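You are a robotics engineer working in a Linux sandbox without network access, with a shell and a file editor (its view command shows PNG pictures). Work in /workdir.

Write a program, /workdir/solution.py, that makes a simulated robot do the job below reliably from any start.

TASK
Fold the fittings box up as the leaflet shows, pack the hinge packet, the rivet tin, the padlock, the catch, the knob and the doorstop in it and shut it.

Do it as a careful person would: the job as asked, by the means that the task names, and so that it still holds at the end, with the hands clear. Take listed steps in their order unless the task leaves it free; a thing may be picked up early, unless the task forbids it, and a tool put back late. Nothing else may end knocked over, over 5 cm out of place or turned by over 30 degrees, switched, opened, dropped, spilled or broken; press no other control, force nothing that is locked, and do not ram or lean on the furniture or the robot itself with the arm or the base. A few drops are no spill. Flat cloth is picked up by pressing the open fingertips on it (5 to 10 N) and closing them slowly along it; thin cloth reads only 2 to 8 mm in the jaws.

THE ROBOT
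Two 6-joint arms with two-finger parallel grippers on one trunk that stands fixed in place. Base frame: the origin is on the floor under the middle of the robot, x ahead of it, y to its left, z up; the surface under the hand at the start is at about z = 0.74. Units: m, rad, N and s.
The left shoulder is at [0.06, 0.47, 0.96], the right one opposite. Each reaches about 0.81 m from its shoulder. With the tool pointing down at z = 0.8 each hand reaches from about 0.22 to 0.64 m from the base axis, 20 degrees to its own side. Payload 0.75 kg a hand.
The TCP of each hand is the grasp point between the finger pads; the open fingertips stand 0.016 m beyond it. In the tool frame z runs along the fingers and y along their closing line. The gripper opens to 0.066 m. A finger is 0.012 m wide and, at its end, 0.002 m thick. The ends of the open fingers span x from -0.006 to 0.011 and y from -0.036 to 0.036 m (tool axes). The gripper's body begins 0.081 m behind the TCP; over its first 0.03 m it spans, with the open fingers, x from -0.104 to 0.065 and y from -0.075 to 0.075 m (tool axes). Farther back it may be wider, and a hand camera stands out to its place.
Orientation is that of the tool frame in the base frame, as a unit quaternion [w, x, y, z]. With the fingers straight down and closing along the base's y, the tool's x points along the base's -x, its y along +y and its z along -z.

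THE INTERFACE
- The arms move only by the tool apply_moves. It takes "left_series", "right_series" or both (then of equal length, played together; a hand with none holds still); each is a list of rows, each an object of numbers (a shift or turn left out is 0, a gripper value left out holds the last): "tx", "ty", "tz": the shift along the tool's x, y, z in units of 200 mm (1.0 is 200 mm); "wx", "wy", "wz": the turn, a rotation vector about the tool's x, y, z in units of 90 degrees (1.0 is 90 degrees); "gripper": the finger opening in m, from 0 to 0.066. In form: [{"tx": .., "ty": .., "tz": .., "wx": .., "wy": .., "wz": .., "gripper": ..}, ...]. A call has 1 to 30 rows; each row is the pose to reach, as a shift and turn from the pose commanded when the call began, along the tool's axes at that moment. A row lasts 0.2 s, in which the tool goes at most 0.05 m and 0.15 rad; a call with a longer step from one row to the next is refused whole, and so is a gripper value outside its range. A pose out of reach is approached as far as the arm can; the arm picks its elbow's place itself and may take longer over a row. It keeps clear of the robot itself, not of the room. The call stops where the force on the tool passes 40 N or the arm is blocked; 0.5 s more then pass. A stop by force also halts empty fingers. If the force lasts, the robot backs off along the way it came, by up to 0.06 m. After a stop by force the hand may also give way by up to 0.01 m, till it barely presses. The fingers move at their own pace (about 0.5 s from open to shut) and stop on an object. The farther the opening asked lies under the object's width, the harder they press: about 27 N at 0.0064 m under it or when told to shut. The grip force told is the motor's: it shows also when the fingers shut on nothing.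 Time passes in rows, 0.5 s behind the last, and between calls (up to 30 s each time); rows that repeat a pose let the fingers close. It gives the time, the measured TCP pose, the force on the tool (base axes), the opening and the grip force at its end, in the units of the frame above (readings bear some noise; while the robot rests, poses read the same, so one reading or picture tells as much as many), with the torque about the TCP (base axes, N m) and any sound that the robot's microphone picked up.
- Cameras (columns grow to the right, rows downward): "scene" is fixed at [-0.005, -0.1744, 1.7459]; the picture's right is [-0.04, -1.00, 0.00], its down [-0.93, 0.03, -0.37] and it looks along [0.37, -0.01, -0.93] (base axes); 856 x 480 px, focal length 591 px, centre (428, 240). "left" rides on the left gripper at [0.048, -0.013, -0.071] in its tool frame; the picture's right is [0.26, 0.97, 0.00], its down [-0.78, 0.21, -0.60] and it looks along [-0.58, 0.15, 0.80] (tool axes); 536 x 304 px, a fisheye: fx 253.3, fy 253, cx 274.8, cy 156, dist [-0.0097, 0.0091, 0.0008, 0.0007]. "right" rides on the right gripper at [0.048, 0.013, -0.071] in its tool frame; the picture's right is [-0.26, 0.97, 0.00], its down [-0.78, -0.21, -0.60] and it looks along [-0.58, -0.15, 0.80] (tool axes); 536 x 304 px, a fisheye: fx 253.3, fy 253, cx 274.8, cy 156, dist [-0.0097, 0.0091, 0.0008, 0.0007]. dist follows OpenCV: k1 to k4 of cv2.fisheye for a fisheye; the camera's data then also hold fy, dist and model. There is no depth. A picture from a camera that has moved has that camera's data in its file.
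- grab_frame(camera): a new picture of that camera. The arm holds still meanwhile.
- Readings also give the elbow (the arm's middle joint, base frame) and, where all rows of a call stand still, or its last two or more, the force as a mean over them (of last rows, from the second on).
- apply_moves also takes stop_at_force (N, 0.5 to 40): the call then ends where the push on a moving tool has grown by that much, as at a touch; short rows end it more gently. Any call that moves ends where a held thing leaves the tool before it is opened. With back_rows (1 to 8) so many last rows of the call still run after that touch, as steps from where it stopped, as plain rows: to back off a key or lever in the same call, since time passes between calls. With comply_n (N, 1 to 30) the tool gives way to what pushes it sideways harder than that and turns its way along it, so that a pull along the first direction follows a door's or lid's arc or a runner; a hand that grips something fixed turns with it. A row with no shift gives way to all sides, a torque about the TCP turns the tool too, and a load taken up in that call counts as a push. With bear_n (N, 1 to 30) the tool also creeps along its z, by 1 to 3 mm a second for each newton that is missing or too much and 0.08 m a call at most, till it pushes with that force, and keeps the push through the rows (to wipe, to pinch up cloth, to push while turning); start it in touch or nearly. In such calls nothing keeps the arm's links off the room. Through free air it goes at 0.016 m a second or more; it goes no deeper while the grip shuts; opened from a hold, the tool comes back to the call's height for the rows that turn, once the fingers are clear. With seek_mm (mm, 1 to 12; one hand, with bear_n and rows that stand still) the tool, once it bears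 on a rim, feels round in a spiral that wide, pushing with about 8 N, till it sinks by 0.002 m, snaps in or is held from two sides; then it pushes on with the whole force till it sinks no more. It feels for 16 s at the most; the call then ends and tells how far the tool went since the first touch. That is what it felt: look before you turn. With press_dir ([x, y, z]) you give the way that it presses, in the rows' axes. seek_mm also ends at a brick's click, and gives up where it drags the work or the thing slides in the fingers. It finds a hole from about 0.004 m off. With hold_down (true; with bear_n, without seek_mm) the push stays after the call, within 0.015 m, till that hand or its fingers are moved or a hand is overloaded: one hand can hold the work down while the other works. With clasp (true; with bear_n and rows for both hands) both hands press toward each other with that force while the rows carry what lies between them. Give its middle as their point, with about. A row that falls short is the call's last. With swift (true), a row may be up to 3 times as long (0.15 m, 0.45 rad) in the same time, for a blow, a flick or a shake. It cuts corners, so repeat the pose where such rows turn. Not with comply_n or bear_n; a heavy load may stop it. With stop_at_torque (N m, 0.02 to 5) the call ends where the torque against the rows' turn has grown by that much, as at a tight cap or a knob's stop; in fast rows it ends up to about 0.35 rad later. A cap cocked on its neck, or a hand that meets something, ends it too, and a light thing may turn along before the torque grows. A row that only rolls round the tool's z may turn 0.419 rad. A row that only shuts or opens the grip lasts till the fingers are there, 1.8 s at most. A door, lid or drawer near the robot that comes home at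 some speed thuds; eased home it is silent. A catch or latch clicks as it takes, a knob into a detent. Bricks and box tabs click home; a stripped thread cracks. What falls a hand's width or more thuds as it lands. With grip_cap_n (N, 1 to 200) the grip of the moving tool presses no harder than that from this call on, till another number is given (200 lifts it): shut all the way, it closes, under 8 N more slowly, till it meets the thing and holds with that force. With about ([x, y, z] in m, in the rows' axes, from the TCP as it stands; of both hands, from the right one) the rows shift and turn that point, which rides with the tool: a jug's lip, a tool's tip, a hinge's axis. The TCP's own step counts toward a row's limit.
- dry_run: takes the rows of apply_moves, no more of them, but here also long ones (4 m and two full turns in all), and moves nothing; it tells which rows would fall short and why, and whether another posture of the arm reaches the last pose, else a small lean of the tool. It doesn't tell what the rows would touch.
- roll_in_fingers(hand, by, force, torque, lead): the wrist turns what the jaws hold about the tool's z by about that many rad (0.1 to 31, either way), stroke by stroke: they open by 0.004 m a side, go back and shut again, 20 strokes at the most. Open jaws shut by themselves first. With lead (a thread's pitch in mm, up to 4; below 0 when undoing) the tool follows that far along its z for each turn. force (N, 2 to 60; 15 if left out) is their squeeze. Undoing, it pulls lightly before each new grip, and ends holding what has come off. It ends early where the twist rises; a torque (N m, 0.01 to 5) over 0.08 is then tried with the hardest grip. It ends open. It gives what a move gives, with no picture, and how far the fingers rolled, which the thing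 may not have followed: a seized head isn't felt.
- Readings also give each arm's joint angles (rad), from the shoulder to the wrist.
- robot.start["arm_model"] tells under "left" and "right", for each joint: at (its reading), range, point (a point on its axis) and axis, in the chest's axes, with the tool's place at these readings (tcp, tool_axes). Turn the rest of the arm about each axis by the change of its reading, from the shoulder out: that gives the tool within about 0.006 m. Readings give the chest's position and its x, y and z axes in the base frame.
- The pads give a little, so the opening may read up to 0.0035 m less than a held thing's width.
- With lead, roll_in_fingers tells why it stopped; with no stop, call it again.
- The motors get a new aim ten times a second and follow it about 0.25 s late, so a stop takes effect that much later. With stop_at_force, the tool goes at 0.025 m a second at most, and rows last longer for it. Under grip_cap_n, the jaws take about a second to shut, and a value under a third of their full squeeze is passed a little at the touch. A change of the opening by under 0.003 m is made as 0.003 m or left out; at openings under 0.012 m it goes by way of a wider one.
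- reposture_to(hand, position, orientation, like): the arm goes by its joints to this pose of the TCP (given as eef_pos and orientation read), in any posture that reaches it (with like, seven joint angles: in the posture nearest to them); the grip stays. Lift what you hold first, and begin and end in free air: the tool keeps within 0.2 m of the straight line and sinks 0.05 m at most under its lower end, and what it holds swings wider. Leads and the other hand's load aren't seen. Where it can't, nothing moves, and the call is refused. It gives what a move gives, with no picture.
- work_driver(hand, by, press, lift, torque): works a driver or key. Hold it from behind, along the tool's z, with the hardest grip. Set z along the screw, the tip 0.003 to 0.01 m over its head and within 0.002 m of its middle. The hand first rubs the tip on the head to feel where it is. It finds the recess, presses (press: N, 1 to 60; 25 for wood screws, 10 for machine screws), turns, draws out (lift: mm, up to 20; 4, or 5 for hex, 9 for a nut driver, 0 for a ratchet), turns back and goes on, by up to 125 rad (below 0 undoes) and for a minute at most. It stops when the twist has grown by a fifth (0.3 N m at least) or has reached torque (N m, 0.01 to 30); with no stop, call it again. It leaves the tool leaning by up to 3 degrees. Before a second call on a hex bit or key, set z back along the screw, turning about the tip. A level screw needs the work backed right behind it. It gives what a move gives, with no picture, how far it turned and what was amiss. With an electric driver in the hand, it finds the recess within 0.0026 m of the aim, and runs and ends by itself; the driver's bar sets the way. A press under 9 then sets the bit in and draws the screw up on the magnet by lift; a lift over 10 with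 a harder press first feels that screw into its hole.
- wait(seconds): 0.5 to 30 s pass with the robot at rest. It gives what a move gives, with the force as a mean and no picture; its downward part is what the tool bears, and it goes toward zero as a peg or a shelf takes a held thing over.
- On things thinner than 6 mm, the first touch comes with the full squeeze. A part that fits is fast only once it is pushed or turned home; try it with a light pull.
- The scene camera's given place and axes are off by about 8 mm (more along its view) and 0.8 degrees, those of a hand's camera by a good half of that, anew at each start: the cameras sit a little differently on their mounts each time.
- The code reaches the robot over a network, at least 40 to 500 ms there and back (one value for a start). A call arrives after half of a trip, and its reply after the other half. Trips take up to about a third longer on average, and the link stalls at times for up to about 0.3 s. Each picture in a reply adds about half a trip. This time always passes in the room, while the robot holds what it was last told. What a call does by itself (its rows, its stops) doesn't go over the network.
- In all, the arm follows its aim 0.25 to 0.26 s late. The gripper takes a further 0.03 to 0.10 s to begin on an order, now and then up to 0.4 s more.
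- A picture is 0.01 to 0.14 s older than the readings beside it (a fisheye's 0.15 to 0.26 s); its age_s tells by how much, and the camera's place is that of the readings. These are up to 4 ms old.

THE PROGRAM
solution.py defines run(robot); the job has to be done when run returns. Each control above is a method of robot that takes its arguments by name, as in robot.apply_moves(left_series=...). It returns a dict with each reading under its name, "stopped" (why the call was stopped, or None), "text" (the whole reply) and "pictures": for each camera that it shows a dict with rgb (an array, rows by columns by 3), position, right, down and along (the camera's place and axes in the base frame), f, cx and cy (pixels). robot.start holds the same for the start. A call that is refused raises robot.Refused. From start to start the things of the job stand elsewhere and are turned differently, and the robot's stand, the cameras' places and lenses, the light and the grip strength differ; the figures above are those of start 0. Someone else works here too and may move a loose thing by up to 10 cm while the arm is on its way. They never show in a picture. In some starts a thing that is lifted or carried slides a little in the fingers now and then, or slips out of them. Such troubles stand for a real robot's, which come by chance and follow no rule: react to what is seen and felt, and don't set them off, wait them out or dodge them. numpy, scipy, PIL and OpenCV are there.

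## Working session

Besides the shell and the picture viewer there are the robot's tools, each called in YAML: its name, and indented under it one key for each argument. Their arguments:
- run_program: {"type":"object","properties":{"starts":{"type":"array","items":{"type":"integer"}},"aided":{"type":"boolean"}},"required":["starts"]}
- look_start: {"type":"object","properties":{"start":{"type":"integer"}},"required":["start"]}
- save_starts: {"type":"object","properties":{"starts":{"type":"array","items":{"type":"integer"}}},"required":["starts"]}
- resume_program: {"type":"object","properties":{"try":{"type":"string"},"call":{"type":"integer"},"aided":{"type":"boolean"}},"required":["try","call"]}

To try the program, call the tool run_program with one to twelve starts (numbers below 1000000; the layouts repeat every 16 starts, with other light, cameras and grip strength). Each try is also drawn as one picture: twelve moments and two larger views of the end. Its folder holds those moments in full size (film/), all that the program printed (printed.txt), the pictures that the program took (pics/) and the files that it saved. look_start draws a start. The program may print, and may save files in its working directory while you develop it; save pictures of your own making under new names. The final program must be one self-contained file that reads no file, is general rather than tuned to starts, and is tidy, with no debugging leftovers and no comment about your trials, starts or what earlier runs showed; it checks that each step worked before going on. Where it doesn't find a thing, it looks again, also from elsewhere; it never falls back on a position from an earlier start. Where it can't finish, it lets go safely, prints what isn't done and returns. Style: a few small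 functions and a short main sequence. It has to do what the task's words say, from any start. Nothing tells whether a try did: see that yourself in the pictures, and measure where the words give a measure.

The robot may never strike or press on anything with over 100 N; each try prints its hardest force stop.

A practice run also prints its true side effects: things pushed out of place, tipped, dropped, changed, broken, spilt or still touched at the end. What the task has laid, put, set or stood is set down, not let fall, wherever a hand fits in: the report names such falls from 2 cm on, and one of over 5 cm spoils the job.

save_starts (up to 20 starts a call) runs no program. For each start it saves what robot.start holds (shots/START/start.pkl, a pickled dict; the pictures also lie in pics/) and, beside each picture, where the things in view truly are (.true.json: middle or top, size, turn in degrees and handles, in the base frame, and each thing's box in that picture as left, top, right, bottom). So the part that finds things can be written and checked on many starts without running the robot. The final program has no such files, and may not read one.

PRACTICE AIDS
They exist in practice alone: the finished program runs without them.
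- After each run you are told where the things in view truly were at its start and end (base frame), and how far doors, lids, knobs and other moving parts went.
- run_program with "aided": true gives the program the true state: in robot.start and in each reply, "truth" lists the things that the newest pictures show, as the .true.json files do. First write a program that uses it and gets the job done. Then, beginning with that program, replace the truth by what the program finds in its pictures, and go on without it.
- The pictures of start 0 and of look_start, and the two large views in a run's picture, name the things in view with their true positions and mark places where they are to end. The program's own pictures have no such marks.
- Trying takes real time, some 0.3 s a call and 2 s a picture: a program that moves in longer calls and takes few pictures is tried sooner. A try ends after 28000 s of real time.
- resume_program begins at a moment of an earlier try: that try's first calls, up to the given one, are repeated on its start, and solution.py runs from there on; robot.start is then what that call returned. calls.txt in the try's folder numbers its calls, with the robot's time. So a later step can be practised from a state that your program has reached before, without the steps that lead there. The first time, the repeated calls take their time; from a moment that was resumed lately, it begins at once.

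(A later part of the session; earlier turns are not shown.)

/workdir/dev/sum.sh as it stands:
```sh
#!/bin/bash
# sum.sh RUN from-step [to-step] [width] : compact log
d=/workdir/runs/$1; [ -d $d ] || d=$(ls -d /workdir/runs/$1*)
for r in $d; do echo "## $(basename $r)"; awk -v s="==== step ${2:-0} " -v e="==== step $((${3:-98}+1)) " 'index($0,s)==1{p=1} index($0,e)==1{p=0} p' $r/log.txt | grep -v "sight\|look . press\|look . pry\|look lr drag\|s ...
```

```bash
cd /workdir; for r in 090_start76 090_start87 090_start72; do dev/sum.sh $r 12 12 190 | grep -v "item" | sed -E 's/ (fw|nw)=9[0-9]\b//g'; done
```

```text
## 090_start76
==== step 12 call 759 t1303 cpu85 02:11 shutting the lid
768 t1323 state raised [389 3 1] B=90 L=45 P=61 l[-1 69 56]e[ 0 3 -3]w39F[ 1 0 18] r[ -1 -20 109]e[ 1 -2 -4]w40F[-8 -9 5]
776 t1334 look lr tip_lid 0.40 [389 1 0] [-0.2 -1.6 -0.6] L=60/61 P=61/61
780 t1338 state touched [389 3 1] B=90 L=63 P=65 l[ 4 47 103]e[ 0 0 -1]w44F[ 0 -1 5] r[-6 -2 96]e[-4 3 1]w40F[ 2 3 -6]
785 t1343 state backed [390 5 1] B=90 L=63 P=67 l[ 4 46 101]e[ 1 1 -3]w44F[1 1 5] r[ -4 -82 42]e[-2 1 0]w66F[0 0 3]
787 t1346 state [ 64. 100.] [390 5 1] B=90 L=65 P=101 l[ 2 40 95]e[-2 0 -1]w35F[11 -8 -3] r[ -4 -80 43]e[-2 3 1]w66F[ 0 -2 2]
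 miss [-1.8 -2.2 -1.4]
789 t1347 state (64, 119) [390 5 1] B=90 L=64 P=119 l[ 1 37 97]e[-2 -1 1]w26F[ 8 -6 -3] r[ -4 -80 43]e[-2 3 1]w66F[ 1 -3 2]
 miss [-2.1 -0.7 0.8]
791 t1350 state (77, 117) [390 5 1] B=90 L=75 P=118 l[ 0 43 71]e[-2 -2 2]w27F[2 0 5] r[ -4 -80 43]e[-2 3 1]w66F[-2 -2 2]
 miss [-2.1 -2.3 2.3]
795 t1354 state (81, 112, 18) [392 6 0] B=88 L=76 P=119 l[ 1 40 77]e[ 0 -7 13]w27F[ 3 0 -5] r[ -3 -82 44]e[-1 2 1]w66F[-3 -4 -5]
 miss [ 0.3 -6.4 12.8]
796 t1354 FAILED the flap does not go in ['shut:1899', 'tuck_flap:1793', 'guide:1779'] l[ 1 40 77]e[ 0 -7 13]w27F[ 3 0 -5] r[ -3 -82 44]e[-1 2 1]w66F[-3 -4 -5]
## 090_start87
==== step 12 call 710 t1226 cpu81 02:08 shutting the lid
718 t1244 state raised [383 11 1] B=90 L=45 P=59 l[ 7 64 60]e[1 1 2]w40F[ 0 2 24] r[ 5 -22 110]e[ 1 -2 -4]w40F[-7 -8 5]
726 t1255 look lr tip_lid 0.44 [389 10 0] [ 6.1 -2.2 -1. ] L=60/59 P=59/59
731 t1261 state touched [383 12 1] B=90 L=64 P=65 l[ 9 45 102]e[-3 -2 -1]w44F[0 0 6] r[ 4 -4 99]e[-1 4 4]w40F[ 1 1 -5]
735 t1266 state backed [384 15 0] B=90 L=64 P=71 l[ 8 43 101]e[-2 -1 -3]w44F[0 0 5] r[ 5 -82 43]e[0 2 1]w66F[ 9 4 -9]
737 t1268 state [ 64. 100.] [383 16 0] B=90 L=67 P=109 l[ 8 36 95]e[-3 -1 -1]w35F[ 9 -6 -1] r[ 4 -82 44]e[-2 3 2]w66F[ 4 -1 -7]
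 miss [-2.9 -2.2 -1.5]
739 t1270 state (64, 119) [383 16 0] B=90 L=62 P=128 l[ 7 31 98]e[-3 -3 3]w26F[10 -7 -3] r[ 4 -82 45]e[-2 3 2]w66F[ 3 0 -7]
 miss [-2.8 -3.9 2.5]
741 t1272 state (77, 117) [382 16 0] B=90 L=76 P=124 l[ 7 38 71]e[-3 -4 2]w28F[2 0 5] r[ 4 -81 45]e[-3 4 3]w66F[ 2 -1 -6]
 miss [-3. -4.6 2.3]
744 t1276 state (81, 112, 18) [383 17 0] B=86 L=79 P=124 l[ 7 35 75]e[-3 -9 11]w26F[-1 2 -5] r[ 4 -79 52]e[-2 7 10]w66F[ 1 -2 -8]
 miss [ -3.3 -11.9 10.7]
745 t1276 FAILED the flap does not go in ['shut:1899', 'tuck_flap:1793', 'guide:1779'] l[ 7 35 75]e[-3 -9 11]w26F[-1 2 -5] r[ 4 -79 52]e[-2 7 10]w66F[ 1 -2 -8]
754 t1293 look S review 0.56 [389 15 -1] [ 6.3 -3.1 -0.8] fbe=83/90
763 t1316 look S inspect 0.46 [389 16 -1] [ 5.7 -2.4 -0.8] B=50/51 L=46/45 P=69/72 fbe=82/89
772 t1344 state raised [383 18 0] B=89 L=52 P=72 l[ 8 64 60]e[1 1 1]w39F[-2 2 24] r[ 4 -56 72]e[-1 -1 -3]w40F[-7 -8 4]
779 t1354 look lr tip_lid 0.35 [389 14 -1] [ 5.9 -3.7 -0.6] L=59/59 P=71/72 fbe=81/90
782 t1358 state touched [383 18 0] B=86 L=68 P=72 l[ 8 41 103]e[-3 -2 -2]w42F[ 10 -12 -2] r[ 5 -53 69]e[ 0 0 -2]w40F[-2 -4 4]
785 t1362 state backed [383 19 0] B=89 L=64 P=78 l[ 8 40 103]e[-3 -1 -2]w42F[ 6 -7 -2] r[ 5 -84 42]e[0 0 0]w66F[-7 -9 5]
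787 t1364 state [ 64. 100.] [383 20 -1] B=90 L=67 P=112 l[ 6 36 93]e[-4 -2 -3]w36F[ 9 -6 -3] r[ 5 -81 44]e[-1 3 2]w66F[-4 -8 3]
 miss [-3.7 -5.6 -3.4]
789 t1365 state (64, 119) [383 20 -1] B=90 L=65 P=123 l[ 7 35 95]e[-3 -3 -1]w28F[ 9 -4 -4] r[ 5 -81 44]e[-1 4 2]w66F[-4 -7 3]
 miss [-3.1 -2.8 -0.5]
791 t1368 state (77, 117) [382 21 -1] B=90 L=77 P=121 l[ 6 39 70]e[-4 -5 1]w29F[2 1 4] r[ 6 -81 44]e[-2 4 2]w66F[-5 -6 3]
 miss [-3.8 -5.1 1.2]
794 t1372 state (81, 112, 18) [384 22 -1] B=88 L=78 P=124 l[ 6 37 74]e[-2 -9 9]w26F[0 2 0] r[ 4 -83 44]e[-1 4 2]w66F[0 0 0]
 miss [-2.4 -8.7 9.4]
795 t1372 FAILED the flap does not go in ['shut:1899', 'tuck_flap:1793', 'guide:1779'] l[ 6 37 74]e[-2 -9 9]w26F[0 2 0] r[ 4 -83 44]e[-1 4 2]w66F[0 0 0]
804 t1389 look S review 0.55 [390 14 -2] [ 5.9 -12.2 -0.9] fbe=95/90 nbe=97/87
813 t1412 look S inspect 0.46 [389 23 -2] [ 4.8 -3.3 -0.8] B=50/51 L=46/45 P=72/73 nbe=95/87
822 t1439 state raised [384 25 -1] B=89 L=52 P=73 l[ 7 64 60]e[1 1 1]w40F[ 1 2 25] r[ 4 -55 71]e[-1 -1 -3]w40F[-7 -8 3]
829 t1449 look lr tip_lid 0.37 [390 22 -2] [ 6. -3.7 -0.9] L=59/60 P=74/73 fbe=95/90 nbe=96/90
832 t1453 state touched [384 26 -1] B=87 L=67 P=74 l[ 9 41 102]e[-2 -2 -1]w41F[ 10 -12 -3] r[ 4 -52 69]e[ 0 1 -2]w40F[-4 -4 4]
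835 t1456 state backed [384 26 -1] B=89 L=64 P=79 l[ 9 41 102]e[-2 -2 -1]w41F[ 8 -9 -3] r[ 6 -84 42]e[ 1 -1 -1]w66F[-6 -8 5]
837 t1458 state [ 64. 100.] [383 29 -2] B=90 L=66 P=114 l[ 8 35 94]e[-4 -2 -3]w35F[10 -7 -3] r[ 7 -81 44]e[0 4 2]w66F[-2 -6 2]
 miss [-3.6 -7.9 -2.6]
839 t1460 state (64, 119) [383 29 -2] B=90 L=65 P=123 l[ 7 35 96]e[-4 -4 1]w28F[ 9 -4 -4] r[ 7 -81 44]e[0 5 2]w66F[-1 -6 2]
 miss [-3.9 -4. 0.6]
841 t1462 state (77, 117) [383 30 -2] B=90 L=76 P=121 l[ 6 39 71]e[-4 -6 2]w28F[2 1 5] r[ 7 -81 44]e[-1 5 2]w66F[-1 -4 1]
 miss [-4.2 -6.3 1.7]
843 t1464 state (81, 112, 18) [382 31 -2] B=90 L=80 P=124 l[ 7 39 68]e[-6 -8 3]w26F[-2 4 -6] r[ 7 -82 44]e[-2 5 2]w66F[-6 -8 1]
 miss [-5.6 -8.6 3.3]
845 t1467 state freed [382 32 -2] B=90 L=81 P=97 l[11 65 61]e[-2 -1 0]w66F[ 9 -10 -4] r[ 5 -81 44]e[-4 7 2]w66F[-4 -5 2]
847 t1468 state down [382 32 -2] B=90 L=91 P=89 l[10 67 41]e[-2 1 -2]w66F[ 2 -2 6] r[ 5 -81 44]e[-4 7 2]w66F[-4 -3 1]
850 t1476 state home [382 32 -2] B=90 L=92 P=88 l[ 9 69 38]e[-4 3 -5]w66F[ 1 -3 15] r[ 5 -81 45]e[-3 8 3]w66F[-3 -4 0]
861 t1496 look S review 0.65 [390 30 -2] [ 8.2 -2.6 -0.4] nbe=97/89
870 t1518 look S inspect 0.52 [387 30 -2] [ 5.2 -3.3 -0.5] B=88/88 L=91/92 P=86/88 nbe=95/89
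## 090_start72
==== step 12 call 762 t1669 cpu109 02:17 shutting the lid
771 t1693 state raised [384 10 0] B=90 L=46 P=63 l[ 2 66 58]e[ 1 1 -1]w40F[-1 2 22] r[ 1 -22 108]e[ 1 -3 -5]w40F[-7 -9 5]
781 t1708 look lr tip_lid 0.43 [383 8 -1] [-0.6 -3. -1.1] L=62/63 P=65/63
786 t1716 state touched [384 11 0] B=90 L=65 P=66 l[ 2 46 100]e[-3 -1 2]w43F[ 10 -12 -3] r[-4 -6 93]e[-4 1 -3]w40F[-1 -1 5]
792 t1724 state backed [385 14 0] B=90 L=63 P=73 l[ 1 44 101]e[-3 0 3]w43F[ 8 -8 -3] r[ -5 -86 41]e[-2 -1 -1]w66F[ 7 6 -8]
794 t1726 state [ 64. 100.] [385 14 0] B=88 L=66 P=106 l[-2 34 96]e[-6 -4 0]w35F[11 -8 -2] r[ -5 -84 44]e[-2 1 2]w66F[ 4 0 -5]
 miss [-5.4 -5.9 -0.5]
796 t1729 state (64, 119) [384 14 0] B=88 L=64 P=119 l[-1 31 99]e[-5 -5 3]w29F[ 7 -4 -4] r[ -3 -84 45]e[-1 1 3]w66F[ 4 -1 -7]
 miss [-5. -4.8 3.3]
798 t1732 state (77, 117) [384 14 0] B=89 L=75 P=125 l[-2 37 73]e[-6 -6 4]w28F[2 0 4] r[ -4 -83 45]e[-2 2 3]w66F[ 4 2 -6]
 miss [-5.6 -7.2 4.1]
801 t1736 state (81, 112, 18) [384 14 0] B=89 L=76 P=120 l[ 1 39 76]e[-3 -8 11]w26F[ 1 4 -6] r[ -1 -84 47]e[1 1 5]w66F[ 6 2 -10]
 miss [-2.9 -6.8 11.2]
802 t1736 FAILED the flap does not go in ['shut:1899', 'tuck_flap:1793', 'guide:1779'] l[ 1 39 76]e[-3 -8 11]w26F[ 1 4 -6] r[ -1 -84 47]e[1 1 5]w66F[ 6 2 -10]
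812 t1762 look S review 0.52 [388 7 -2] [-0.1 -6.6 -0.9] P=64/72
822 t1792 look S inspect 0.46 [389 11 -2] [ 0.9 -2.8 -0.7] B=50/51 L=46/44 P=64/72
833 t1832 state raised [388 14 -1] B=90 L=53 P=72 l[ 2 65 59]e[1 1 0]w40F[ 0 2 23] r[ 0 -54 72]e[ 0 -1 -3]w40F[-6 -8 5]
840 t1843 look lr tip_lid 0.37 [390 13 -1] [ 0.7 -3. -1.4] L=64/63 P=72/72
842 t1848 state touched [389 16 0] B=88 L=69 P=73 l[ 4 46 92]e[-2 -1 -2]w41F[ 11 -12 -3] r[ -2 -52 69]e[ 0 1 -2]w40F[-2 -3 3]
845 t1852 state backed [389 16 0] B=90 L=66 P=75 l[ 4 47 93]e[-2 0 -1]w41F[ 8 -7 -4] r[ -1 -82 43]e[0 0 1]w66F[-7 -8 4]
847 t1854 state [ 64. 100.] [388 17 -1] B=90 L=66 P=108 l[ 3 38 93]e[-3 -2 -4]w35F[12 -7 -3] r[ 1 -81 44]e[0 2 2]w66F[-2 -6 1]
 miss [-3.3 -4. -4.2]
849 t1857 state (64, 119) [388 17 -1] B=90 L=66 P=123 l[ 3 35 94]e[-3 -2 -1]w28F[ 9 -5 -4] r[ 1 -81 44]e[0 2 2]w66F[-2 -5 1]
 miss [-2.8 -2.3 -1.4]
851 t1860 state (77, 117) [388 17 -1] B=90 L=76 P=121 l[ 2 41 69]e[-3 -4 0]w28F[3 0 4] r[ 1 -81 44]e[0 2 2]w66F[-1 -4 0]
 miss [-3.1 -4.1 0.1]
854 t1864 state (81, 112, 18) [390 21 -1] B=89 L=77 P=130 l[ 2 37 72]e[-2 -7 8]w25F[-2 5 -6] r[ -1 -82 46]e[0 5 4]w66F[-4 -6 -2]
 miss [-1.9 -9.4 7.9]
856 t1866 state freed [390 25 -1] B=90 L=75 P=74 l[ 5 59 69]e[ 0 -3 8]w66F[ 9 -11 -5] r[ -2 -81 49]e[-2 10 6]w66F[-1 -3 -3]
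858 t1869 state down [390 25 -1] B=90 L=85 P=44 l[ 6 62 51]e[1 0 7]w66F[-6 6 12] r[ -2 -81 49]e[-2 10 7]w66F[ 0 -1 -2]
861 t1878 state home [390 25 -1] B=90 L=85 P=42 l[ 6 63 50]e[1 1 7]w66F[-3 0 18] r[ -2 -78 51]e[-2 12 9]w66F[-1 -1 0]
873 t1905 look S review 0.53 [391 20 -1] [ 3.5 -10.1 -1.4]
883 t1935 look S inspect 0.49 [389 27 -1] [ 1.1 -2.9 -1.2] B=50/51 L=53/51 P=57/58
883 t1935 FAILED the lid does not stay shut ['shut:1905'] r[ -60 -212 95]e[ 0 0 -1]w66F[-2 -3 2]
890 t1955 look S review 0.53 [390 27 -1] [ 2.4 -3.1 -1.3]
900 t1985 look S inspect 0.49 [389 27 -1] [ 1.5 -2.8 -1.2] B=50/51 L=53/51 P=57/58
911 t2025 state raised [388 30 0] B=90 L=62 P=58 l[ 3 65 58]e[ 1 1 -1]w40F[-1 3 23] r[ -1 -65 62]e[-1 -2 -3]w40F[ -8 -11 7]
918 t2036 look lr tip_lid 0.36 [390 28 -1] [ 1.1 -4.1 -0.9] L=58/58 P=59/58
922 t2044 state touched [390 32 0] B=90 L=62 P=66 l[ 4 41 107]e[-1 -2 -1]w44F[ 2 -2 5] r[ -2 -65 63]e[ 1 0 -2]w40F[-3 -4 3]
925 t2048 state backed [390 33 0] B=88 L=63 P=71 l[ 3 40 105]e[-2 -2 -3]w44F[ 0 -1 4] r[ 0 -83 41]e[ 1 1 -1]w66F[-7 -8 3]
927 t2050 state [ 64. 100.] [389 34 0] B=89 L=67 P=114 l[ 4 34 96]e[-2 -3 -1]w35F[11 -8 -3] r[ 1 -82 42]e[1 3 0]w66F[-1 -5 0]
 miss [-2.4 -5.9 -1. ]
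929 t2053 state (64, 119) [389 35 0] B=89 L=67 P=127 l[ 4 33 97]e[-1 -2 1]w29F[ 9 -5 -5] r[ 1 -83 43]e[1 3 0]w66F[-1 -5 1]
 miss [-1.4 -2.2 0.9]
931 t2055 state (77, 117) [389 35 0] B=89 L=77 P=126 l[ 2 37 71]e[-3 -6 2]w28F[1 1 5] r[ 0 -82 43]e[1 3 0]w66F[-1 -5 1]
 miss [-2.8 -5.8 1.8]
933 t2058 state (81, 112, 18) [388 35 0] B=90 L=78 P=127 l[ 3 39 69]e[-4 -6 5]w26F[-2 3 -5] r[ 0 -81 43]e[-1 5 0]w66F[ 0 -4 0]
 miss [-4. -7.4 4.7]
935 t2061 state freed [388 38 -1] B=90 L=79 P=97 l[ 6 62 63]e[-1 -1 2]w66F[ 10 -10 -4] r[ -2 -81 43]e[-4 8 1]w66F[-1 -3 0]
937 t2063 state down [388 38 0] B=90 L=90 P=90 l[ 7 64 41]e[-1 2 -2]w66F[ 0 -2 6] r[ -3 -81 43]e[-4 8 1]w66F[ 0 -3 0]
940 t2072 state home [388 39 0] B=90 L=92 P=88 l[ 5 67 37]e[-2 5 -6]w66F[ 3 -4 12] r[ -4 -81 43]e[-5 9 1]w66F[-1 -2 -1]
952 t2100 look S review 0.56 [395 42 -1] [ 7.7 2.4 -1. ]
962 t2130 look S inspect 0.53 [387 38 -1] [ 0.1 -2.5 -1.1] B=88/88 L=92/91 P=78/88
```

```bash
cd /workdir; for r in runs/090_*; do echo -n "$(basename $r | cut -c10-) "; awk '/==== step 12 /{p=1} p' $r/log.txt | grep "state \(touched\|backed\|\[\|(\|freed\|down\)\|miss" | sed -E 's/.*state .* B=([0-9]+) L=([0-9]+) P=([0-9]+).*/\1,\2,\3/; s/ *miss \[ *([-0-9.]+) +([-0-9.]+) +([-0-9.]+) *\]/(\2 \3)/' | tr '\n' ' '; echo; done
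```

```text
63 90,67,65 90,66,73 89,67,106 (-4.1 -4.4) 89,66,121 (-2.1 -1.1) 90,77,119 (-2.7 -0.1) 90,80,119 (-4.7 -0.5) 90,81,97 90,91,89 
72 90,65,66 90,63,73 88,66,106 (-5.9 -0.5) 88,64,119 (-4.8 3.3) 89,75,125 (-7.2 4.1) 89,76,120 (-6.8 11.2) 88,69,73 90,66,75 90,66,108 (-4. -4.2) 90,66,123 (-2.3 -1.4) 90,76,121 (-4.1 0.1) 89,77,130 (-9.4 7.9) 90,75,74 90,85,44 90,62,66 88,63,71 89,67,114 (-5.9 -1.) 89,67,127 (-2.2 0.9) 89,77,126 (-5.8 1.8) 90,78,127 (-7.4 4.7) 90,79,97 90,90,90 
76 90,63,65 90,63,67 90,65,101 (-2.2 -1.4) 90,64,119 (-0.7 0.8) 90,75,118 (-2.3 2.3) 88,76,119 (-6.4 12.8) 
81 90,64,66 90,64,68 88,69,105 (-4.7 -3.7) 87,69,116 (-0.3 0.1) 87,82,117 (-1.2 -0.7) 87,82,113 (-3.8 1.8) 89,82,95 90,92,88 
85 90,66,64 90,66,65 90,66,108 (-3.6 -2.4) 90,66,124 (-1.5 -0.8) 90,76,122 (-4.5 1.) 90,79,121 (-5.6 2.5) 90,81,97 90,91,89 
86 90,64,67 90,64,69 90,67,109 (-3.6 -4.9) 90,64,121 (-1.5 -1.7) 90,77,120 (-3. -0.7) 90,79,122 (-6.1 0.9) 90,81,97 90,92,88 
87 90,64,65 90,64,71 90,67,109 (-2.2 -1.5) 90,62,128 (-3.9 2.5) 90,76,124 (-4.6 2.3) 86,79,124 (-11.9 10.7) 86,68,72 89,64,78 90,67,112 (-5.6 -3.4) 90,65,123 (-2.8 -0.5) 90,77,121 (-5.1 1.2) 88,78,124 (-8.7 9.4) 87,67,74 89,64,79 90,66,114 (-7.9 -2.6) 90,65,123 (-4. 0.6) 90,76,121 (-6.3 1.7) 90,80,124 (-8.6 3.3) 90,81,97 90,91,89 
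88 90,64,70 90,63,75 89,68,109 (-4.3 -3.8) 89,65,121 (-2.9 -1.) 89,77,121 (-4.5 0.7) 90,78,123 (-7.8 2.6) 90,81,97 90,91,89 
89 89,65,65 90,63,70 89,67,105 (-2.7 -2.3) 89,67,123 (-1.9 1.) 89,77,122 (-3.6 2.3) 90,79,123 (-6.3 2.9) 90,81,96 90,91,89 
90 90,64,67 90,62,72 89,69,103 (-3.9 -2.6) 88,68,118 (-1.4 0.4) 88,79,111 (-0.7 -1.3) 89,80,115 (-5.2 2.4) 90,80,97 90,90,90 
91 90,62,65 90,62,71 90,66,107 (-1.9 -1.5) 90,63,123 (-1.9 1.1) 90,75,123 (-3.1 3.) 90,79,125 (-5.8 4.1) 90,80,97 90,91,89 
92 90,60,65 90,59,70 90,66,108 (-3.1 -1.5) 90,64,124 (-1.5 2.1) 90,75,122 (-3.5 2.5) 90,76,126 (-7.4 6.5) 90,79,97 90,90,91 
```

```bash
cd /workdir; wc -l src/*.py; cat src/j_lid.py src/k_main.py
```

```text
   70 src/a_geom.py
  147 src/b_box.py
  163 src/c_view.py
  169 src/d_arm.py
  214 src/e_find.py
  154 src/f_rig.py
  192 src/g_job.py
  157 src/h_carry.py
  317 src/i_fold.py
  213 src/j_lid.py
  143 src/k_main.py
 1939 total
# ---------------------------------------------------------------- the lid

LID = 'back', 'lid', 'flap'
LID_POSES = [*product((32, 41, 50), range(1, 60, 9), [62]), *((87, a, 175 - a) for a in (74, 81, 88, 95))]


def slope(box):
    """How steep the line from the back wall's foot to the lid's end is."""
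    return box.angle('back') + 0.73 * box.angle('lid')


def turned_over(box):
    """How far the lid has turned from lying flat on the bench: 180 when the box is shut."""
    return box.angle('back') + box.angle('lid')


def flap_goal(box, angles, width=0, reach=20, off=0, pull=0):
    """One finger behind the flap at some reach from its hinge, pointing along it as well as the bench allows."""
    p, _ = box.on('flap', (0, -263.3 - reach, -SKIN - off), dict(zip(LID, angles)))
    p += pull * unit(p + (0, 74, 0))
    return at(box, vec(*p[:2], max(p[2], 3)), FLAP.axes(min(90 - sum(angles), 45)), width, FLAP.finger)


def take_flap(job):
    """Gets a finger under the flap, lifts it clear of the bench and pinches it. Gives the lid's angles."""
    arm, now = job.right, job.box.angle(LID)
    hold(job, job.left, ON_FRONT_WALL)
    job.travel(arm, flap_goal(job.box, now, 40, 53, 15).raised(25))
    job.move(arm, flap_goal(job.box, now, 40, 53, 15).raised(5))
    job.settle(arm, 2)
    job.look(*job.arms, scan={'back': (), 'flap': ()})
    now = job.box.angle(LID)
    job.move(arm, *(flap_goal(job.box, now, 40, reach, 15) for reach in (50, 32)), step=6)
    dbg(state='scooped')
    lifted = max(now[0], 25), *now[1:]
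    job.move(arm, flap_goal(job.box, np.mean([now, lifted], 0), 36, 24), flap_goal(job.box, lifted, 14, 20, 4), step=12)
    job.move(arm, flap_goal(job.box, lifted), hold=3)
    dbg(state='pinched')
    if arm.width < 0.8:
        raise Failed('the flap is not in the fingers')
    return lifted


def swing_flap(job, bent, rest):
    """Takes the lid by its flap, bends its three hinges to some angles for a while, and lets go at others."""
    start = take_flap(job)
    job.move(job.right, *(flap_goal(job.box, a, pull=5) for a in np.linspace(start, bent, 9)[1:]), step=20)
    job.wait(4)
    dbg(state='bent')
    job.right.bias = np.zeros(6)
    job.move(job.right, *(flap_goal(job.box, a) for a in np.linspace(bent, rest, 6)), step=20)
    job.move(job.right, *(flap_goal(job.box, rest, 36, reach, 16) for reach in (20, 20, 20, 75)))
    job.box.angles['lid'] = 0
    job.look(*job.arms, scan={'back': range(3, 58, 9), 'flap': (start[2], rest[2])})


def wing_goal(box, name, bearing, radius, roll, width, back, pull=0):
    """The fingers at a wing's end, pointing along its hinge: at some bearing and radius from that, and rolled."""
    side = 1 if 'far' in name else -1
    p, _ = box.on(name, (side * (92.3 + radius), -225 - pull, 0), {name: bearing, 'back': back, 'lid': 0})
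    return Goal(box.point(p), box.axes @ about(0, np.radians(35)) @ tool(0, 0) @ yawed(-side * roll), width)


def measure_wing(job, name, bearing, *angles):
    """Looks along a wing's hinge from beyond the lid's end."""
    job.travel(job.right, wing_goal(job.box, name, bearing, 26, bearing, 50, slope(job.box)).backed(55))
    job.look(*job.arms, scan={'back': (), name: angles})


def turn_wing(job, name):
    """Pinches a wing and turns it up about its hinge, keeping the lid taut."""
    def goal(angle, width=0, back=52, pull=5):
        return wing_goal(job.box, name, angle, 26, angle, width, back, pull)

    arm = job.right
    measure_wing(job, name, job.box.angle(name))
    start, back = job.box.angle(name), slope(job.box)
    job.move(arm, goal(start, 50, back, 0).backed(45))
    job.settle(arm, 2)
    job.move(arm, goal(start, 50, back, 0), goal(start, 14, pull=0), step=15)
    job.grip(arm, 0)
    dbg(state='pinched')
    job.move(arm, *map(goal, np.linspace(start, 130, 9)), turn=0.14)
    job.wait(3)
    dbg(state='bent')
    arm.bias = np.zeros(6)
    job.move(arm, *map(goal, (110, 90, 70)), turn=0.14)
    job.move(arm, goal(70, 30), goal(70, 30), goal(70, 40, back), goal(70, 40, back).backed(50))
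    measure_wing(job, name, 70, start, 50, 60, 70, 80)


def squeeze_wing(job, name):
    """Comes up under the lid beside a raised wing, and squeezes the two flat together."""
    def goal(angle, loose=0, back=52):
        half = (180 - angle) / 2
        radius, width = 30 * np.cos(np.radians(half)) - 6, 60 * np.sin(np.radians(half)) + 2
        return wing_goal(job.box, name, 180 - half, radius - loose, -half, min(width + loose, OPEN), back)

    arm, start, low = job.right, max(job.box.angle(name), 66), min(slope(job.box), 40) - 10
    beside = goal(start, 14, low).backed(70).shifted(job.box.axes[:, 0] * (25 if 'far' in name else -25))
    job.travel(arm, beside)
    job.move(arm, goal(start, 14, low), goal(start, 14))
    job.settle(arm, 2)
    job.move(arm, *map(goal, np.linspace(start, 158, 9)), step=8)
    dbg(state='squeezed')
    job.move(arm, goal(172).opened(0), hold=10)
    dbg(state='bent')
    arm.bias = np.zeros(6)
    job.move(arm, *map(goal, (150, 125, 100)), goal(85, 14), goal(85, 14, low), beside)
    measure_wing(job, name, 70, start, 85, 92, 99)


def fold_wing(job, name):
    """Creases a wing of the raised lid until it points inward enough to pass the side wall."""
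    job.unsure = {name: ANY_ANGLE}
    for _ in range(4):
        if job.box.angle(name) < 86:
            hold(job, job.left, INSIDE_BACK)
            (turn_wing if job.box.angle(name) < 50 else squeeze_wing)(job, name)
    if job.box.angle(name) < 86:
        raise Failed(f'the {name} does not stay in')


def lid_goal(box, back, lid, reach, off=0, force=0):
    """The right hand's fingertips on the lid's outer face, at some reach from its hinge."""
    p, panel = box.on('lid', (0, -125 - reach, -SKIN - off), {'back': back, 'lid': lid})
    axes = tool(90, np.interp(reach, (12, 80), (50, 68)))
    p -= 4.5 * axes[:, 0] * np.clip(8 * axes[:, 0] @ panel[:, 2], -1, 1)
    return Goal(box.point(p), box.axes @ axes, 40, box.axes @ panel[:, 2] * force)


def hinge_goal(box, lid, flap, reach=26, off=0, force=0):
    """The fingers astride the flap's hinge, with one tip on the lid and one at some reach down the flap."""
    angles = dict(zip(LID, (90, lid, flap)))
    upper, _ = box.on('lid', (0, -263.3 + 24, -SKIN - off), angles)
    lower, axes = box.on('flap', (0, -263.3 - reach, -SKIN - off), angles)
    tilt = max(np.degrees(np.arctan2(upper[2] - lower[2], lower[1] - upper[1])), 6)
    return at(box, (upper + lower) / 2, FRONT.axes(tilt), norm(lower - upper), push=force * (axes[:, 2] - 0.6 * UP))


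def top_goal(box, z, tilt=20, width=OPEN, force=1):
    """One fingertip pressing down on the front of the lid, with the other one before the box."""
    return at(box, (0, 38, z), FRONT.axes(tilt), width, -FRONT.finger, (0, 0, -force))


def tip_lid(job):
    """Pushes the back wall upright and tips the lid over the box. The right hand stays on it."""
    def push(*poses):
        job.move(job.right, *(lid_goal(job.box, *pose, reach, force=1.5) for pose in poses), step=18)

    back, lid, flap = job.box.angle(LID)
    reach = np.interp(lid, (30, 45, 55), (80, 30, 12))  # a creased lid gives way sooner than the back wall
    hold(job, job.left, UNDER_FLAP)
    job.travel(job.right, lid_goal(job.box, back, lid, reach, 15).backed(reach))
    job.move(job.right, lid_goal(job.box, back, lid, reach, 15), step=15)
    push(*np.linspace((back, lid), (90, lid + 8), 8), *np.linspace((90, lid + 8), (90, max(46, lid + 8)), 5))
    dbg(state='raised')
    job.right.holding = True
    let_go(job, job.left)
    job.move(job.left, job.left.goal.shifted(job.box.axes @ (0, 70, 30)))
    push((90, 54), (90, 62))
    job.settle(job.right, 2)
    job.box.angles.update(back=90, lid=62)
    job.travel(job.left, hinge_goal(job.box, 62, flap, off=10).raised(35))
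    job.look(*job.arms, scan={'lid': (54, 62, 70), 'flap': (50, 65)})
    if abs(job.box.angle('lid') - 62) > 11:
        raise Failed('the lid has not tipped over')


def tuck_flap(job):
    """Backs the box with one hand, while the other bends the flap in and guides it down behind the front wall."""
    def behind(v, z=39, force=0):
        return at(job.box, (0, v, z), tool(90, 45), push=(0, force, 0))

    def guide(*poses):
        before = right.tip
        job.move(left, *(hinge_goal(job.box, *pose, force=1.5 + 3.5 * ramp(pose[1], 60, 100)) for pose in poses),
                 also=[right.goal._replace(push=job.box.axes[:, 1] * 4)], step=7, hold=2)
        shift = job.box.axes[:, 1] * ((right.tip - before) @ job.box.axes[:, 1])
        job.box.place[:2] += shift[:2]
        miss = (left.tip - left.goal.tip - shift) @ job.box.axes
        dbg(state=f'{poses[-1]}', miss=miss)
        if max(miss[1:]) > 9:
            raise Failed('the flap does not go in')

    (left, right), (_, lid, flap) = job.arms, job.box.angle(LID)
    job.move(left, hinge_goal(job.box, lid, flap, off=8))
    job.settle(left, 2)
    job.move(left, hinge_goal(job.box, lid + 3, flap + 4, force=1.5), step=5)
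    dbg(state='touched')
    job.move(right, right.goal.backed(25), behind(-110, 70), behind(-95))
    job.move(right, behind(-82, force=2), step=5)
    job.settle(right, 2)
    dbg(state='backed')
    guide(*np.linspace((lid + 3, flap + 4), (64, 100), 4)[1:])
    guide((64, 110), (64, 119))
    guide((70, 119), (77, 117))
    guide((79, 115, 22), (81, 112, 18))
    job.move(left, *(top_goal(job.box, 72, *pose) for pose in ((22, 34), (14, 50), (20, OPEN))), step=5)
    dbg(state='freed')


def press_lid(job):
    """Presses the lid home, once its flap is behind the front wall."""
    job.move(job.left, top_goal(job.box, 54, force=3), step=5)
    dbg(state='down')
    if job.left.tip[2] > job.left.goal.tip[2] + 12:
        raise Failed('the flap has not gone in')
    job.move(job.left, top_goal(job.box, 54, force=12))
    job.wait(6)
    dbg(state='home')
    job.move(job.left, top_goal(job.box, 110, force=0), step=10)
    job.box.angles.update(zip(LID, (88, 94, 85)))
# ---------------------------------------------------------------- the job

def stations(job):
    """Where the box is to lie for the side walls, for the front wall, and for the rest."""
    edge = MAP[job.room.bench & (abs(MAP[..., 1]) < 10)][:, 0].min()
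    return vec((np.clip(edge + 162, 400, 422), 75, 0), (390, 40, 0), (385, 8, 0))


def get_ready(job):
    calibrate(job, [(-60, 10, 0), (-20, 40, 90), (-130, 40, -90), (-30, 40, -90)])


def make_room(job):
    clear_way(job, stations(job))
    drag(job, stations(job)[0])
    calibrate(job, [(30, 40, -90), (0, 10, 0), (-100, 15, -45), (-80, 40, 90)])


def fold_sides(job):
    drag(job, stations(job)[0])
    for crease, end in zip(SIDES, (157, 148)):  # any farther, and the ears would be bent back against the base
        fold(job, job.left, ON_BASE, crease, end, 6, 78)


def fold_front_ears(job):
    drag(job, stations(job)[1])
    for name in ('near front ear', 'far front ear'):
        fold_ear(job, job.left, BEHIND_BASE, name, 133, 64)


def fold_front(job):
    drag(job, stations(job)[1])
    fold(job, job.left, BEHIND_BASE, FRONT, 97, 6, 38)
    if job.box.angle('top') < 30:
        prefold_wall(job)


def lock_front(job):
    roll_wall(job)
    job.locked = seat_tabs(job)
    if not job.locked:
        job.look(*job.arms, scan={'front': (40, 55, 90), 'top': (50, 70), 'inner': (10, 55, 105)})
        raise Failed('the tabs do not click')
    job.box.angles.update(dict.fromkeys(WALLS, 90), top=80, inner=100)


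def fold_back_ears(job):
    drag(job, stations(job)[2])
    for name in ('near back ear', 'far back ear'):
        fold_ear(job, job.right, ON_FRONT_WALL, name, 148, 83)


def lift_flap(job):
    drag(job, stations(job)[2])
    fold(job, job.right, ON_LID, FLAP, 62, 1, 28)


def fold_back(job):
    job.unsure = {LID[:2]: list(product(range(1, 58, 8), (1, 10, 20, 30))), 'flap': range(1, 60, 9)}
    swing_flap(job, (90, 8, 0), (40, 2, 10))
    if job.box.angle('back') < 26:
        raise Failed('the back wall does not stay up')


def fold_wings(job):
    for name in ('near wing', 'far wing'):
        fold_wing(job, name)


def fold_flap(job):
    job.unsure = {'flap': ANY_ANGLE}
    swing_flap(job, (25, 5, 115), (39, 2, 62))
    let_go(job)
    if job.box.angle('flap') < 45:
        raise Failed('the flap does not stay bent')


def pack_all(job):
    survey(job)
    for name in FITTINGS:
        if not job.packed(name):
            pack(job, name)


def shut(job):
    job.unsure = {LID: LID_POSES}
    if turned_over(job.box) < 155:
        tip_lid(job)
        tuck_flap(job)
    else:
        job.travel(job.left, top_goal(job.box, 110, force=0))
    press_lid(job)
    review(job)
    if turned_over(job.box) < 175:
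        raise Failed('the lid does not stay shut')


STEPS = {'finding the box': get_ready, 'making room': make_room, 'the side walls': fold_sides,
         'the front ears': fold_front_ears, 'the front wall': fold_front, 'locking the front wall': lock_front,
         'getting under the lid': lift_flap, 'the back ears': fold_back_ears, 'the back wall': fold_back,
         'the wings': fold_wings, 'the flap': fold_flap, 'packing': pack_all, 'shutting the lid': shut}


def withdraw(job):
    """Lets go of the box and takes both hands out of the way."""
    for arm in job.arms:
        arm.holding = None
        arm.rest()
        if arm.tip[2] < BENCH + 120:
            job.grip(arm, min(arm.width + 15, OPEN), grip_cap_n=200)
            job.move(arm, arm.goal.backed(40), arm.goal.backed(40).raised(30), step=15)
    job.park()


def review(job):
    """Lets go and looks at everything anew."""
    withdraw(job)
    survey(job)
    if job.unsure:
        inspect(job)


def attempt(job, step, recover=review, tries=6):
    """Does a step, and after a failure recovers and tries again. Tells whether it worked."""
    for k in range(tries):
        try:
            if k:
                recover(job)
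            step(job)
            job.unsure = {}
            return True
        except (Failed, ValueError, cv2.error) as trouble:
            print('Trouble:', trouble)
            dbg(failed=trouble)
    return False


def run(robot):
    job, left = Job(robot), list(STEPS)
    while left and attempt(job, STEPS[left[0]]):
        left.pop(0)
    attempt(job, withdraw, withdraw)
    print('Not done: ' + ', '.join(left) if left else 'The box is folded, packed and shut.')
```

```bash
cd /workdir; cat src/g_job.py; cat dev/sum.sh; ls runs | tail -20
```

```text
# ---------------------------------------------------------------- looking

Sighting = namedtuple('Sighting', 'arm reading told seen weight round')
ERRORS = np.r_[np.tile(np.repeat((0.05, 0.05, 6, 0.008), 3), 2), np.repeat((8, 0.014), 3)]
WIDE = (34, 24, 16, 10, 6, 4, 2.5, 1.5, 1)
ANY_ANGLE = range(1, 112, 9)
WALLS = ('far side', 'near side', 'far front ear', 'near front ear', 'front', 'top', 'inner')


class Job(Rig):
    """The robot, and what it knows of its own errors, the box, the fittings and the room."""

    def __init__(self, robot):
        super().__init__(robot)
        self.box, self.room, self.places, self.stowed = Box(0, 0), None, {}, set()
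        self.solids, self.locked = np.zeros((1, 3)), False
        self.unsure = {}  # the hinges being worked on, and the angles that a mishap may leave them at
        self.errors, self.sightings, self.rounds = np.zeros(30), [], []

    def camera(self, arm, reading, told, errors):
        """The true pose of an arm's camera, or of the scene camera."""
        if arm is None:
            return told[0] + errors[24:27], told[1] @ rotation(errors[27:30])
        return arm.correct(*told, reading, *errors[12 * self.arms.index(arm):][:12].reshape(2, 6))

    def view(self, arm=None):
        """A new picture from an arm's camera, or from the scene camera."""
        name = arm.name if arm else 'scene'
        view = View(self.call('grab_frame', camera=name)['pictures'][name])
        view.position, view.axes = self.camera(arm, arm and arm.reading, view.told, self.errors)
        if arm and arm.holding:
            view.doubt = 2, 0.02
        elif not self.sightings:
            view.doubt = 8, 0.014
        for each in self.arms:
            if each is arm:
                view.hide_fingers(arm.position, arm.axes, arm.width)
            else:
                view.hide_balls(each.balls(whole=True))
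        return view

    def sight(self, arm=None):
        """Notes where a camera sees itself over the flat blank, and calibrates anew."""
        view = self.view(arm)
        view.doubt = 8, 0.05 if arm else 0.014
        fit = best(fit_box(self.box, [view], 0.01, scales=WIDE[k:]) for k in range(4))
        dbg(sight=(arm, view, fit))
        if fit.share < 0.36:
            return False
        error = fit.cameras[0]
        seen = self.box.local(view.position + error[:3]), self.box.axes.T @ view.axes @ rotation(error[3:])
        spread = fit.spread[3:, 3:] + np.diag(np.repeat((0.7, 0.003 if arm else 0.0005), 3) ** 2)
        weight = np.linalg.inv(np.linalg.cholesky(spread))
        self.sightings.append(Sighting(arm, arm and arm.reading, view.told, seen, weight, len(self.rounds) - 1))
        self.calibrate()
        return True

    def calibrate(self):
        """Finds the errors, and the blank's place in each round, that agree best with all sightings."""
        def misfit(x):
            misses = [x[:30] / ERRORS]
            for s in self.sightings:
                position, axes = self.camera(s.arm, s.reading, s.told, x)
                box = Box(*x[30 + 3 * s.round:][:3])
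                miss = s.weight @ np.r_[position - box.point(s.seen[0]), rotation_vector(s.seen[1].T @ box.axes.T @ axes)]
                misses.append(miss / (1 + miss @ miss / 50) ** 0.35)
            return np.concatenate(misses)
        scale = np.r_[ERRORS, np.tile((8, 8, 1), len(self.rounds))]
        x = least_squares(misfit, np.concatenate([self.errors, *self.rounds]), x_scale=scale, max_nfev=6).x
        dbg(misfit=misfit(x))
        self.errors, self.rounds = x[:30], list(x[30:].reshape(-1, 3))
        self.box.place = self.rounds[-1].copy()
        for arm, offsets in zip(self.arms, x[:24].reshape(2, 12)[:, :6]):
            arm.target, arm.offsets = arm.target + offsets - arm.offsets, offsets
            arm.read(self.reply)
            position, axes = arm.forward(arm.target)[:2]
            arm.goal = arm.goal._replace(tip=position + axes @ TIP, axes=axes)

    def loose(self, doubt):
        """The hinges that may have moved since they were last seen."""
        return {name: doubt for name, angle in self.box.angles.items() if angle and not (self.locked and name in WALLS)}

    def look(self, *arms, scan=(), shift=4, views=()):
        """Fits the box anew to the hands' pictures. scan names the hinges to measure, and the angles to try."""
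        views = [*views, *map(self.view, arms)]
        guesses, free = self.box.variants(dict(scan)), dict.fromkeys(hinges_of(scan), 7)
        loose = {**self.loose(3), **free}
        if len(guesses) > 3:
            rough = [fit_box(guess, views, shift, free, scales=(6, 2.5)) for guess in guesses]
            guesses = [fit.box for fit in sorted(rough, key=lambda fit: -fit.score)[:3]]
        fit = best(fit_box(guess, views, shift, loose, scales=(6, 3, 1.5, 1)) for guess in guesses)
        if fit.share < 0.33 or shift > 4:
            fit = best([fit, *(fit_box(fit.box, views, 12, loose, scales=WIDE[k:]) for k in range(4))])
        dbg(look=(arms, scan, fit))
        if fit.share < 0.2:
            raise Failed('the box is not where it was expected')
        self.box = Box(*fit.box.place, {**self.box.angles, **{name: fit.box.angle(name) for name in free}})

    def packed(self, name):
        """Whether a fitting has been set down in the box, or has slipped out of the fingers into it."""
        place = self.box.local(self.places.get(name, np.zeros(4))[:3])
        return name in self.stowed or self.locked and (abs(place[:2]) < (92, 68)).all()

    def obstacles(self, but=None):
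        """Points on everything that the arms must keep clear of."""
        fittings = [placed(footprint(name), place) for name, place in self.places.items() if name != but]
        return np.vstack([self.box.surface(), self.solids, *fittings])

    def travel(self, arm, goal):
        """Takes an arm to a goal through free air. The other one makes room unless it is holding the box."""
        if goal is not arm.park and not self.other(arm).holding:
            self.park(self.other(arm))
        if arm.ease(goal) < -3:
            raise Failed('a pose is out of reach')
        self.swing(arm, self.route(arm, goal, self.obstacles()), goal)

    def park(self, *arms):
        for arm in arms or self.arms:
            if norm(arm.goal.tip - arm.park.tip) > 60:
                self.travel(arm, arm.park)


# ---------------------------------------------------------------- getting ready

def survey(job):
    """Finds the box, the room and the loose fittings in a picture of the whole bench."""
    job.park()
    for arm in job.arms:
        job.anchor(arm)
    view, loose = job.view(), job.loose(6)
    fit = best([search_box(view, job.box, loose), fit_box(job.box, [view], 6, loose)])
    for key, angles in job.unsure.items():
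        free = dict.fromkeys(hinges_of([key]), 7)
        other = best(fit_box(guess, [view], 3, free, (4, 2, 1)) for guess in fit.box.variants({key: angles}))
        fit = best([fit, fit_box(other.box, [view], 6, loose)])
    if fit.share < 0.3:
        raise Failed('the box is not in sight')
    view.adjust(fit.cameras[0])
    job.box, job.room = fit.box, Room(view, fit.box)
    job.places = {name: place for name, place in job.places.items() if job.packed(name)}
    for name in FITTINGS.keys() - job.stowed:
        place, score = job.room.find(name, view)
        dbg(item=(name, place, score))
        if score > (0.6 if job.packed(name) else 0.4):
            job.places[name] = place
    job.solids = job.room.solids(job.places)
    dbg(look=((), None, fit))


def viewpoint(job, arm, azimuth, lean, roll, target=None):
    """A free pose with this orientation from which the arm's camera looks at the box or a target, if there is one."""
    axes, solids = tool(azimuth * arm.side, lean) @ yawed(roll * arm.side), cKDTree(job.obstacles())
    for z, v, u in product((0, 50), (90, 0, 150, -90, -170), (0, -60, 60)):
        aim = job.box.point((u, v * arm.side - 50 * (arm is job.right), z)) if target is None else target + (u, 0, z)
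        goal = Goal(aim - axes @ (-100, 0, 115), axes)
        q, ease = arm.solve(goal)
        balls = arm.balls(q)
        if ease > 20 and min((solids.query(balls[:, :3])[0] - balls[:, 3]).min(), headroom(balls).min()) > 40:
            return goal


def calibrate(job, orientations):
    """Calibrates both arms and the scene camera by looking at the flat blank from several sides."""
    survey(job)
    earlier = list(job.sightings)
    job.rounds.append(job.box.place.copy())
    try:
        job.sight()
        for arm in job.arms:
            for goal in filter(None, (viewpoint(job, arm, *orientation) for orientation in orientations)):
                job.travel(arm, goal)
                job.sight(arm)
            if sum(sighting.arm is arm for sighting in job.sightings) < 2:
                raise Failed(f'the {arm.name} camera does not find the box')
        survey(job)
        if norm(job.box.place - job.rounds[-1]) > 6:
            raise Failed('the box has moved')
    except Failed:
        job.sightings = earlier
        job.rounds.pop()
        raise


def inspect(job):
    """Measures the hinges that were being worked on, from pictures taken all round."""
    views = [job.room.view]
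    for arm, azimuth in product(job.arms, (-80, 0)):
        if goal := viewpoint(job, arm, azimuth, 10, 0):
            job.travel(arm, goal)
            views.append(job.view(arm))
    for key in [*job.unsure, *[*job.unsure][:-1]]:
        job.look(views=views, scan={key: [job.box.angle(key), *job.unsure[key]]})
#!/bin/bash
# sum.sh RUN from-step [to-step] [width] : compact log
d=/workdir/runs/$1; [ -d $d ] || d=$(ls -d /workdir/runs/$1*)
for r in $d; do echo "## $(basename $r)"; awk -v s="==== step ${2:-0} " -v e="==== step $((${3:-98}+1)) " 'index($0,s)==1{p=1} index($0,e)==1{p=0} p' $r/log.txt | grep -v "sight\|look . press\|look . pry\|look lr drag\|state dragged\|state 0\|state 20\| plan \| held \|!! .* stopped in row" | sed -E 's/ (T|I|fbe|nbe|fw|nw)=-?[0-9]+(\/-?[0-9]+)?\b/ &/g; s/  (T|I)=(8[0-9]|9[0-9]|10[0-9])(\/[0-9]+)?//g; s/  (fbe|nbe|fw|nw)=(8[0-9]|9[0-9])\b( |$)/\3/g; s/  (fbe|nbe|fw|nw)=(8[0-9]|9[0-9])\b( |$)/\3/g; s/ +/ /g; s/the force on the tool passed its limit at/FORCE/; s/ \(the readings are from after the stop\)//; s/; the commanded pose is now the measured one//' | cut -c1-${4:-220}; done
089_start77
089_start78
089_start79
089_start80
089_start81
089_start82
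089_start83
089_start84
090_start63
090_start72
090_start76
090_start81
090_start85
090_start86
090_start87
090_start88
090_start89
090_start90
090_start91
090_start92
```

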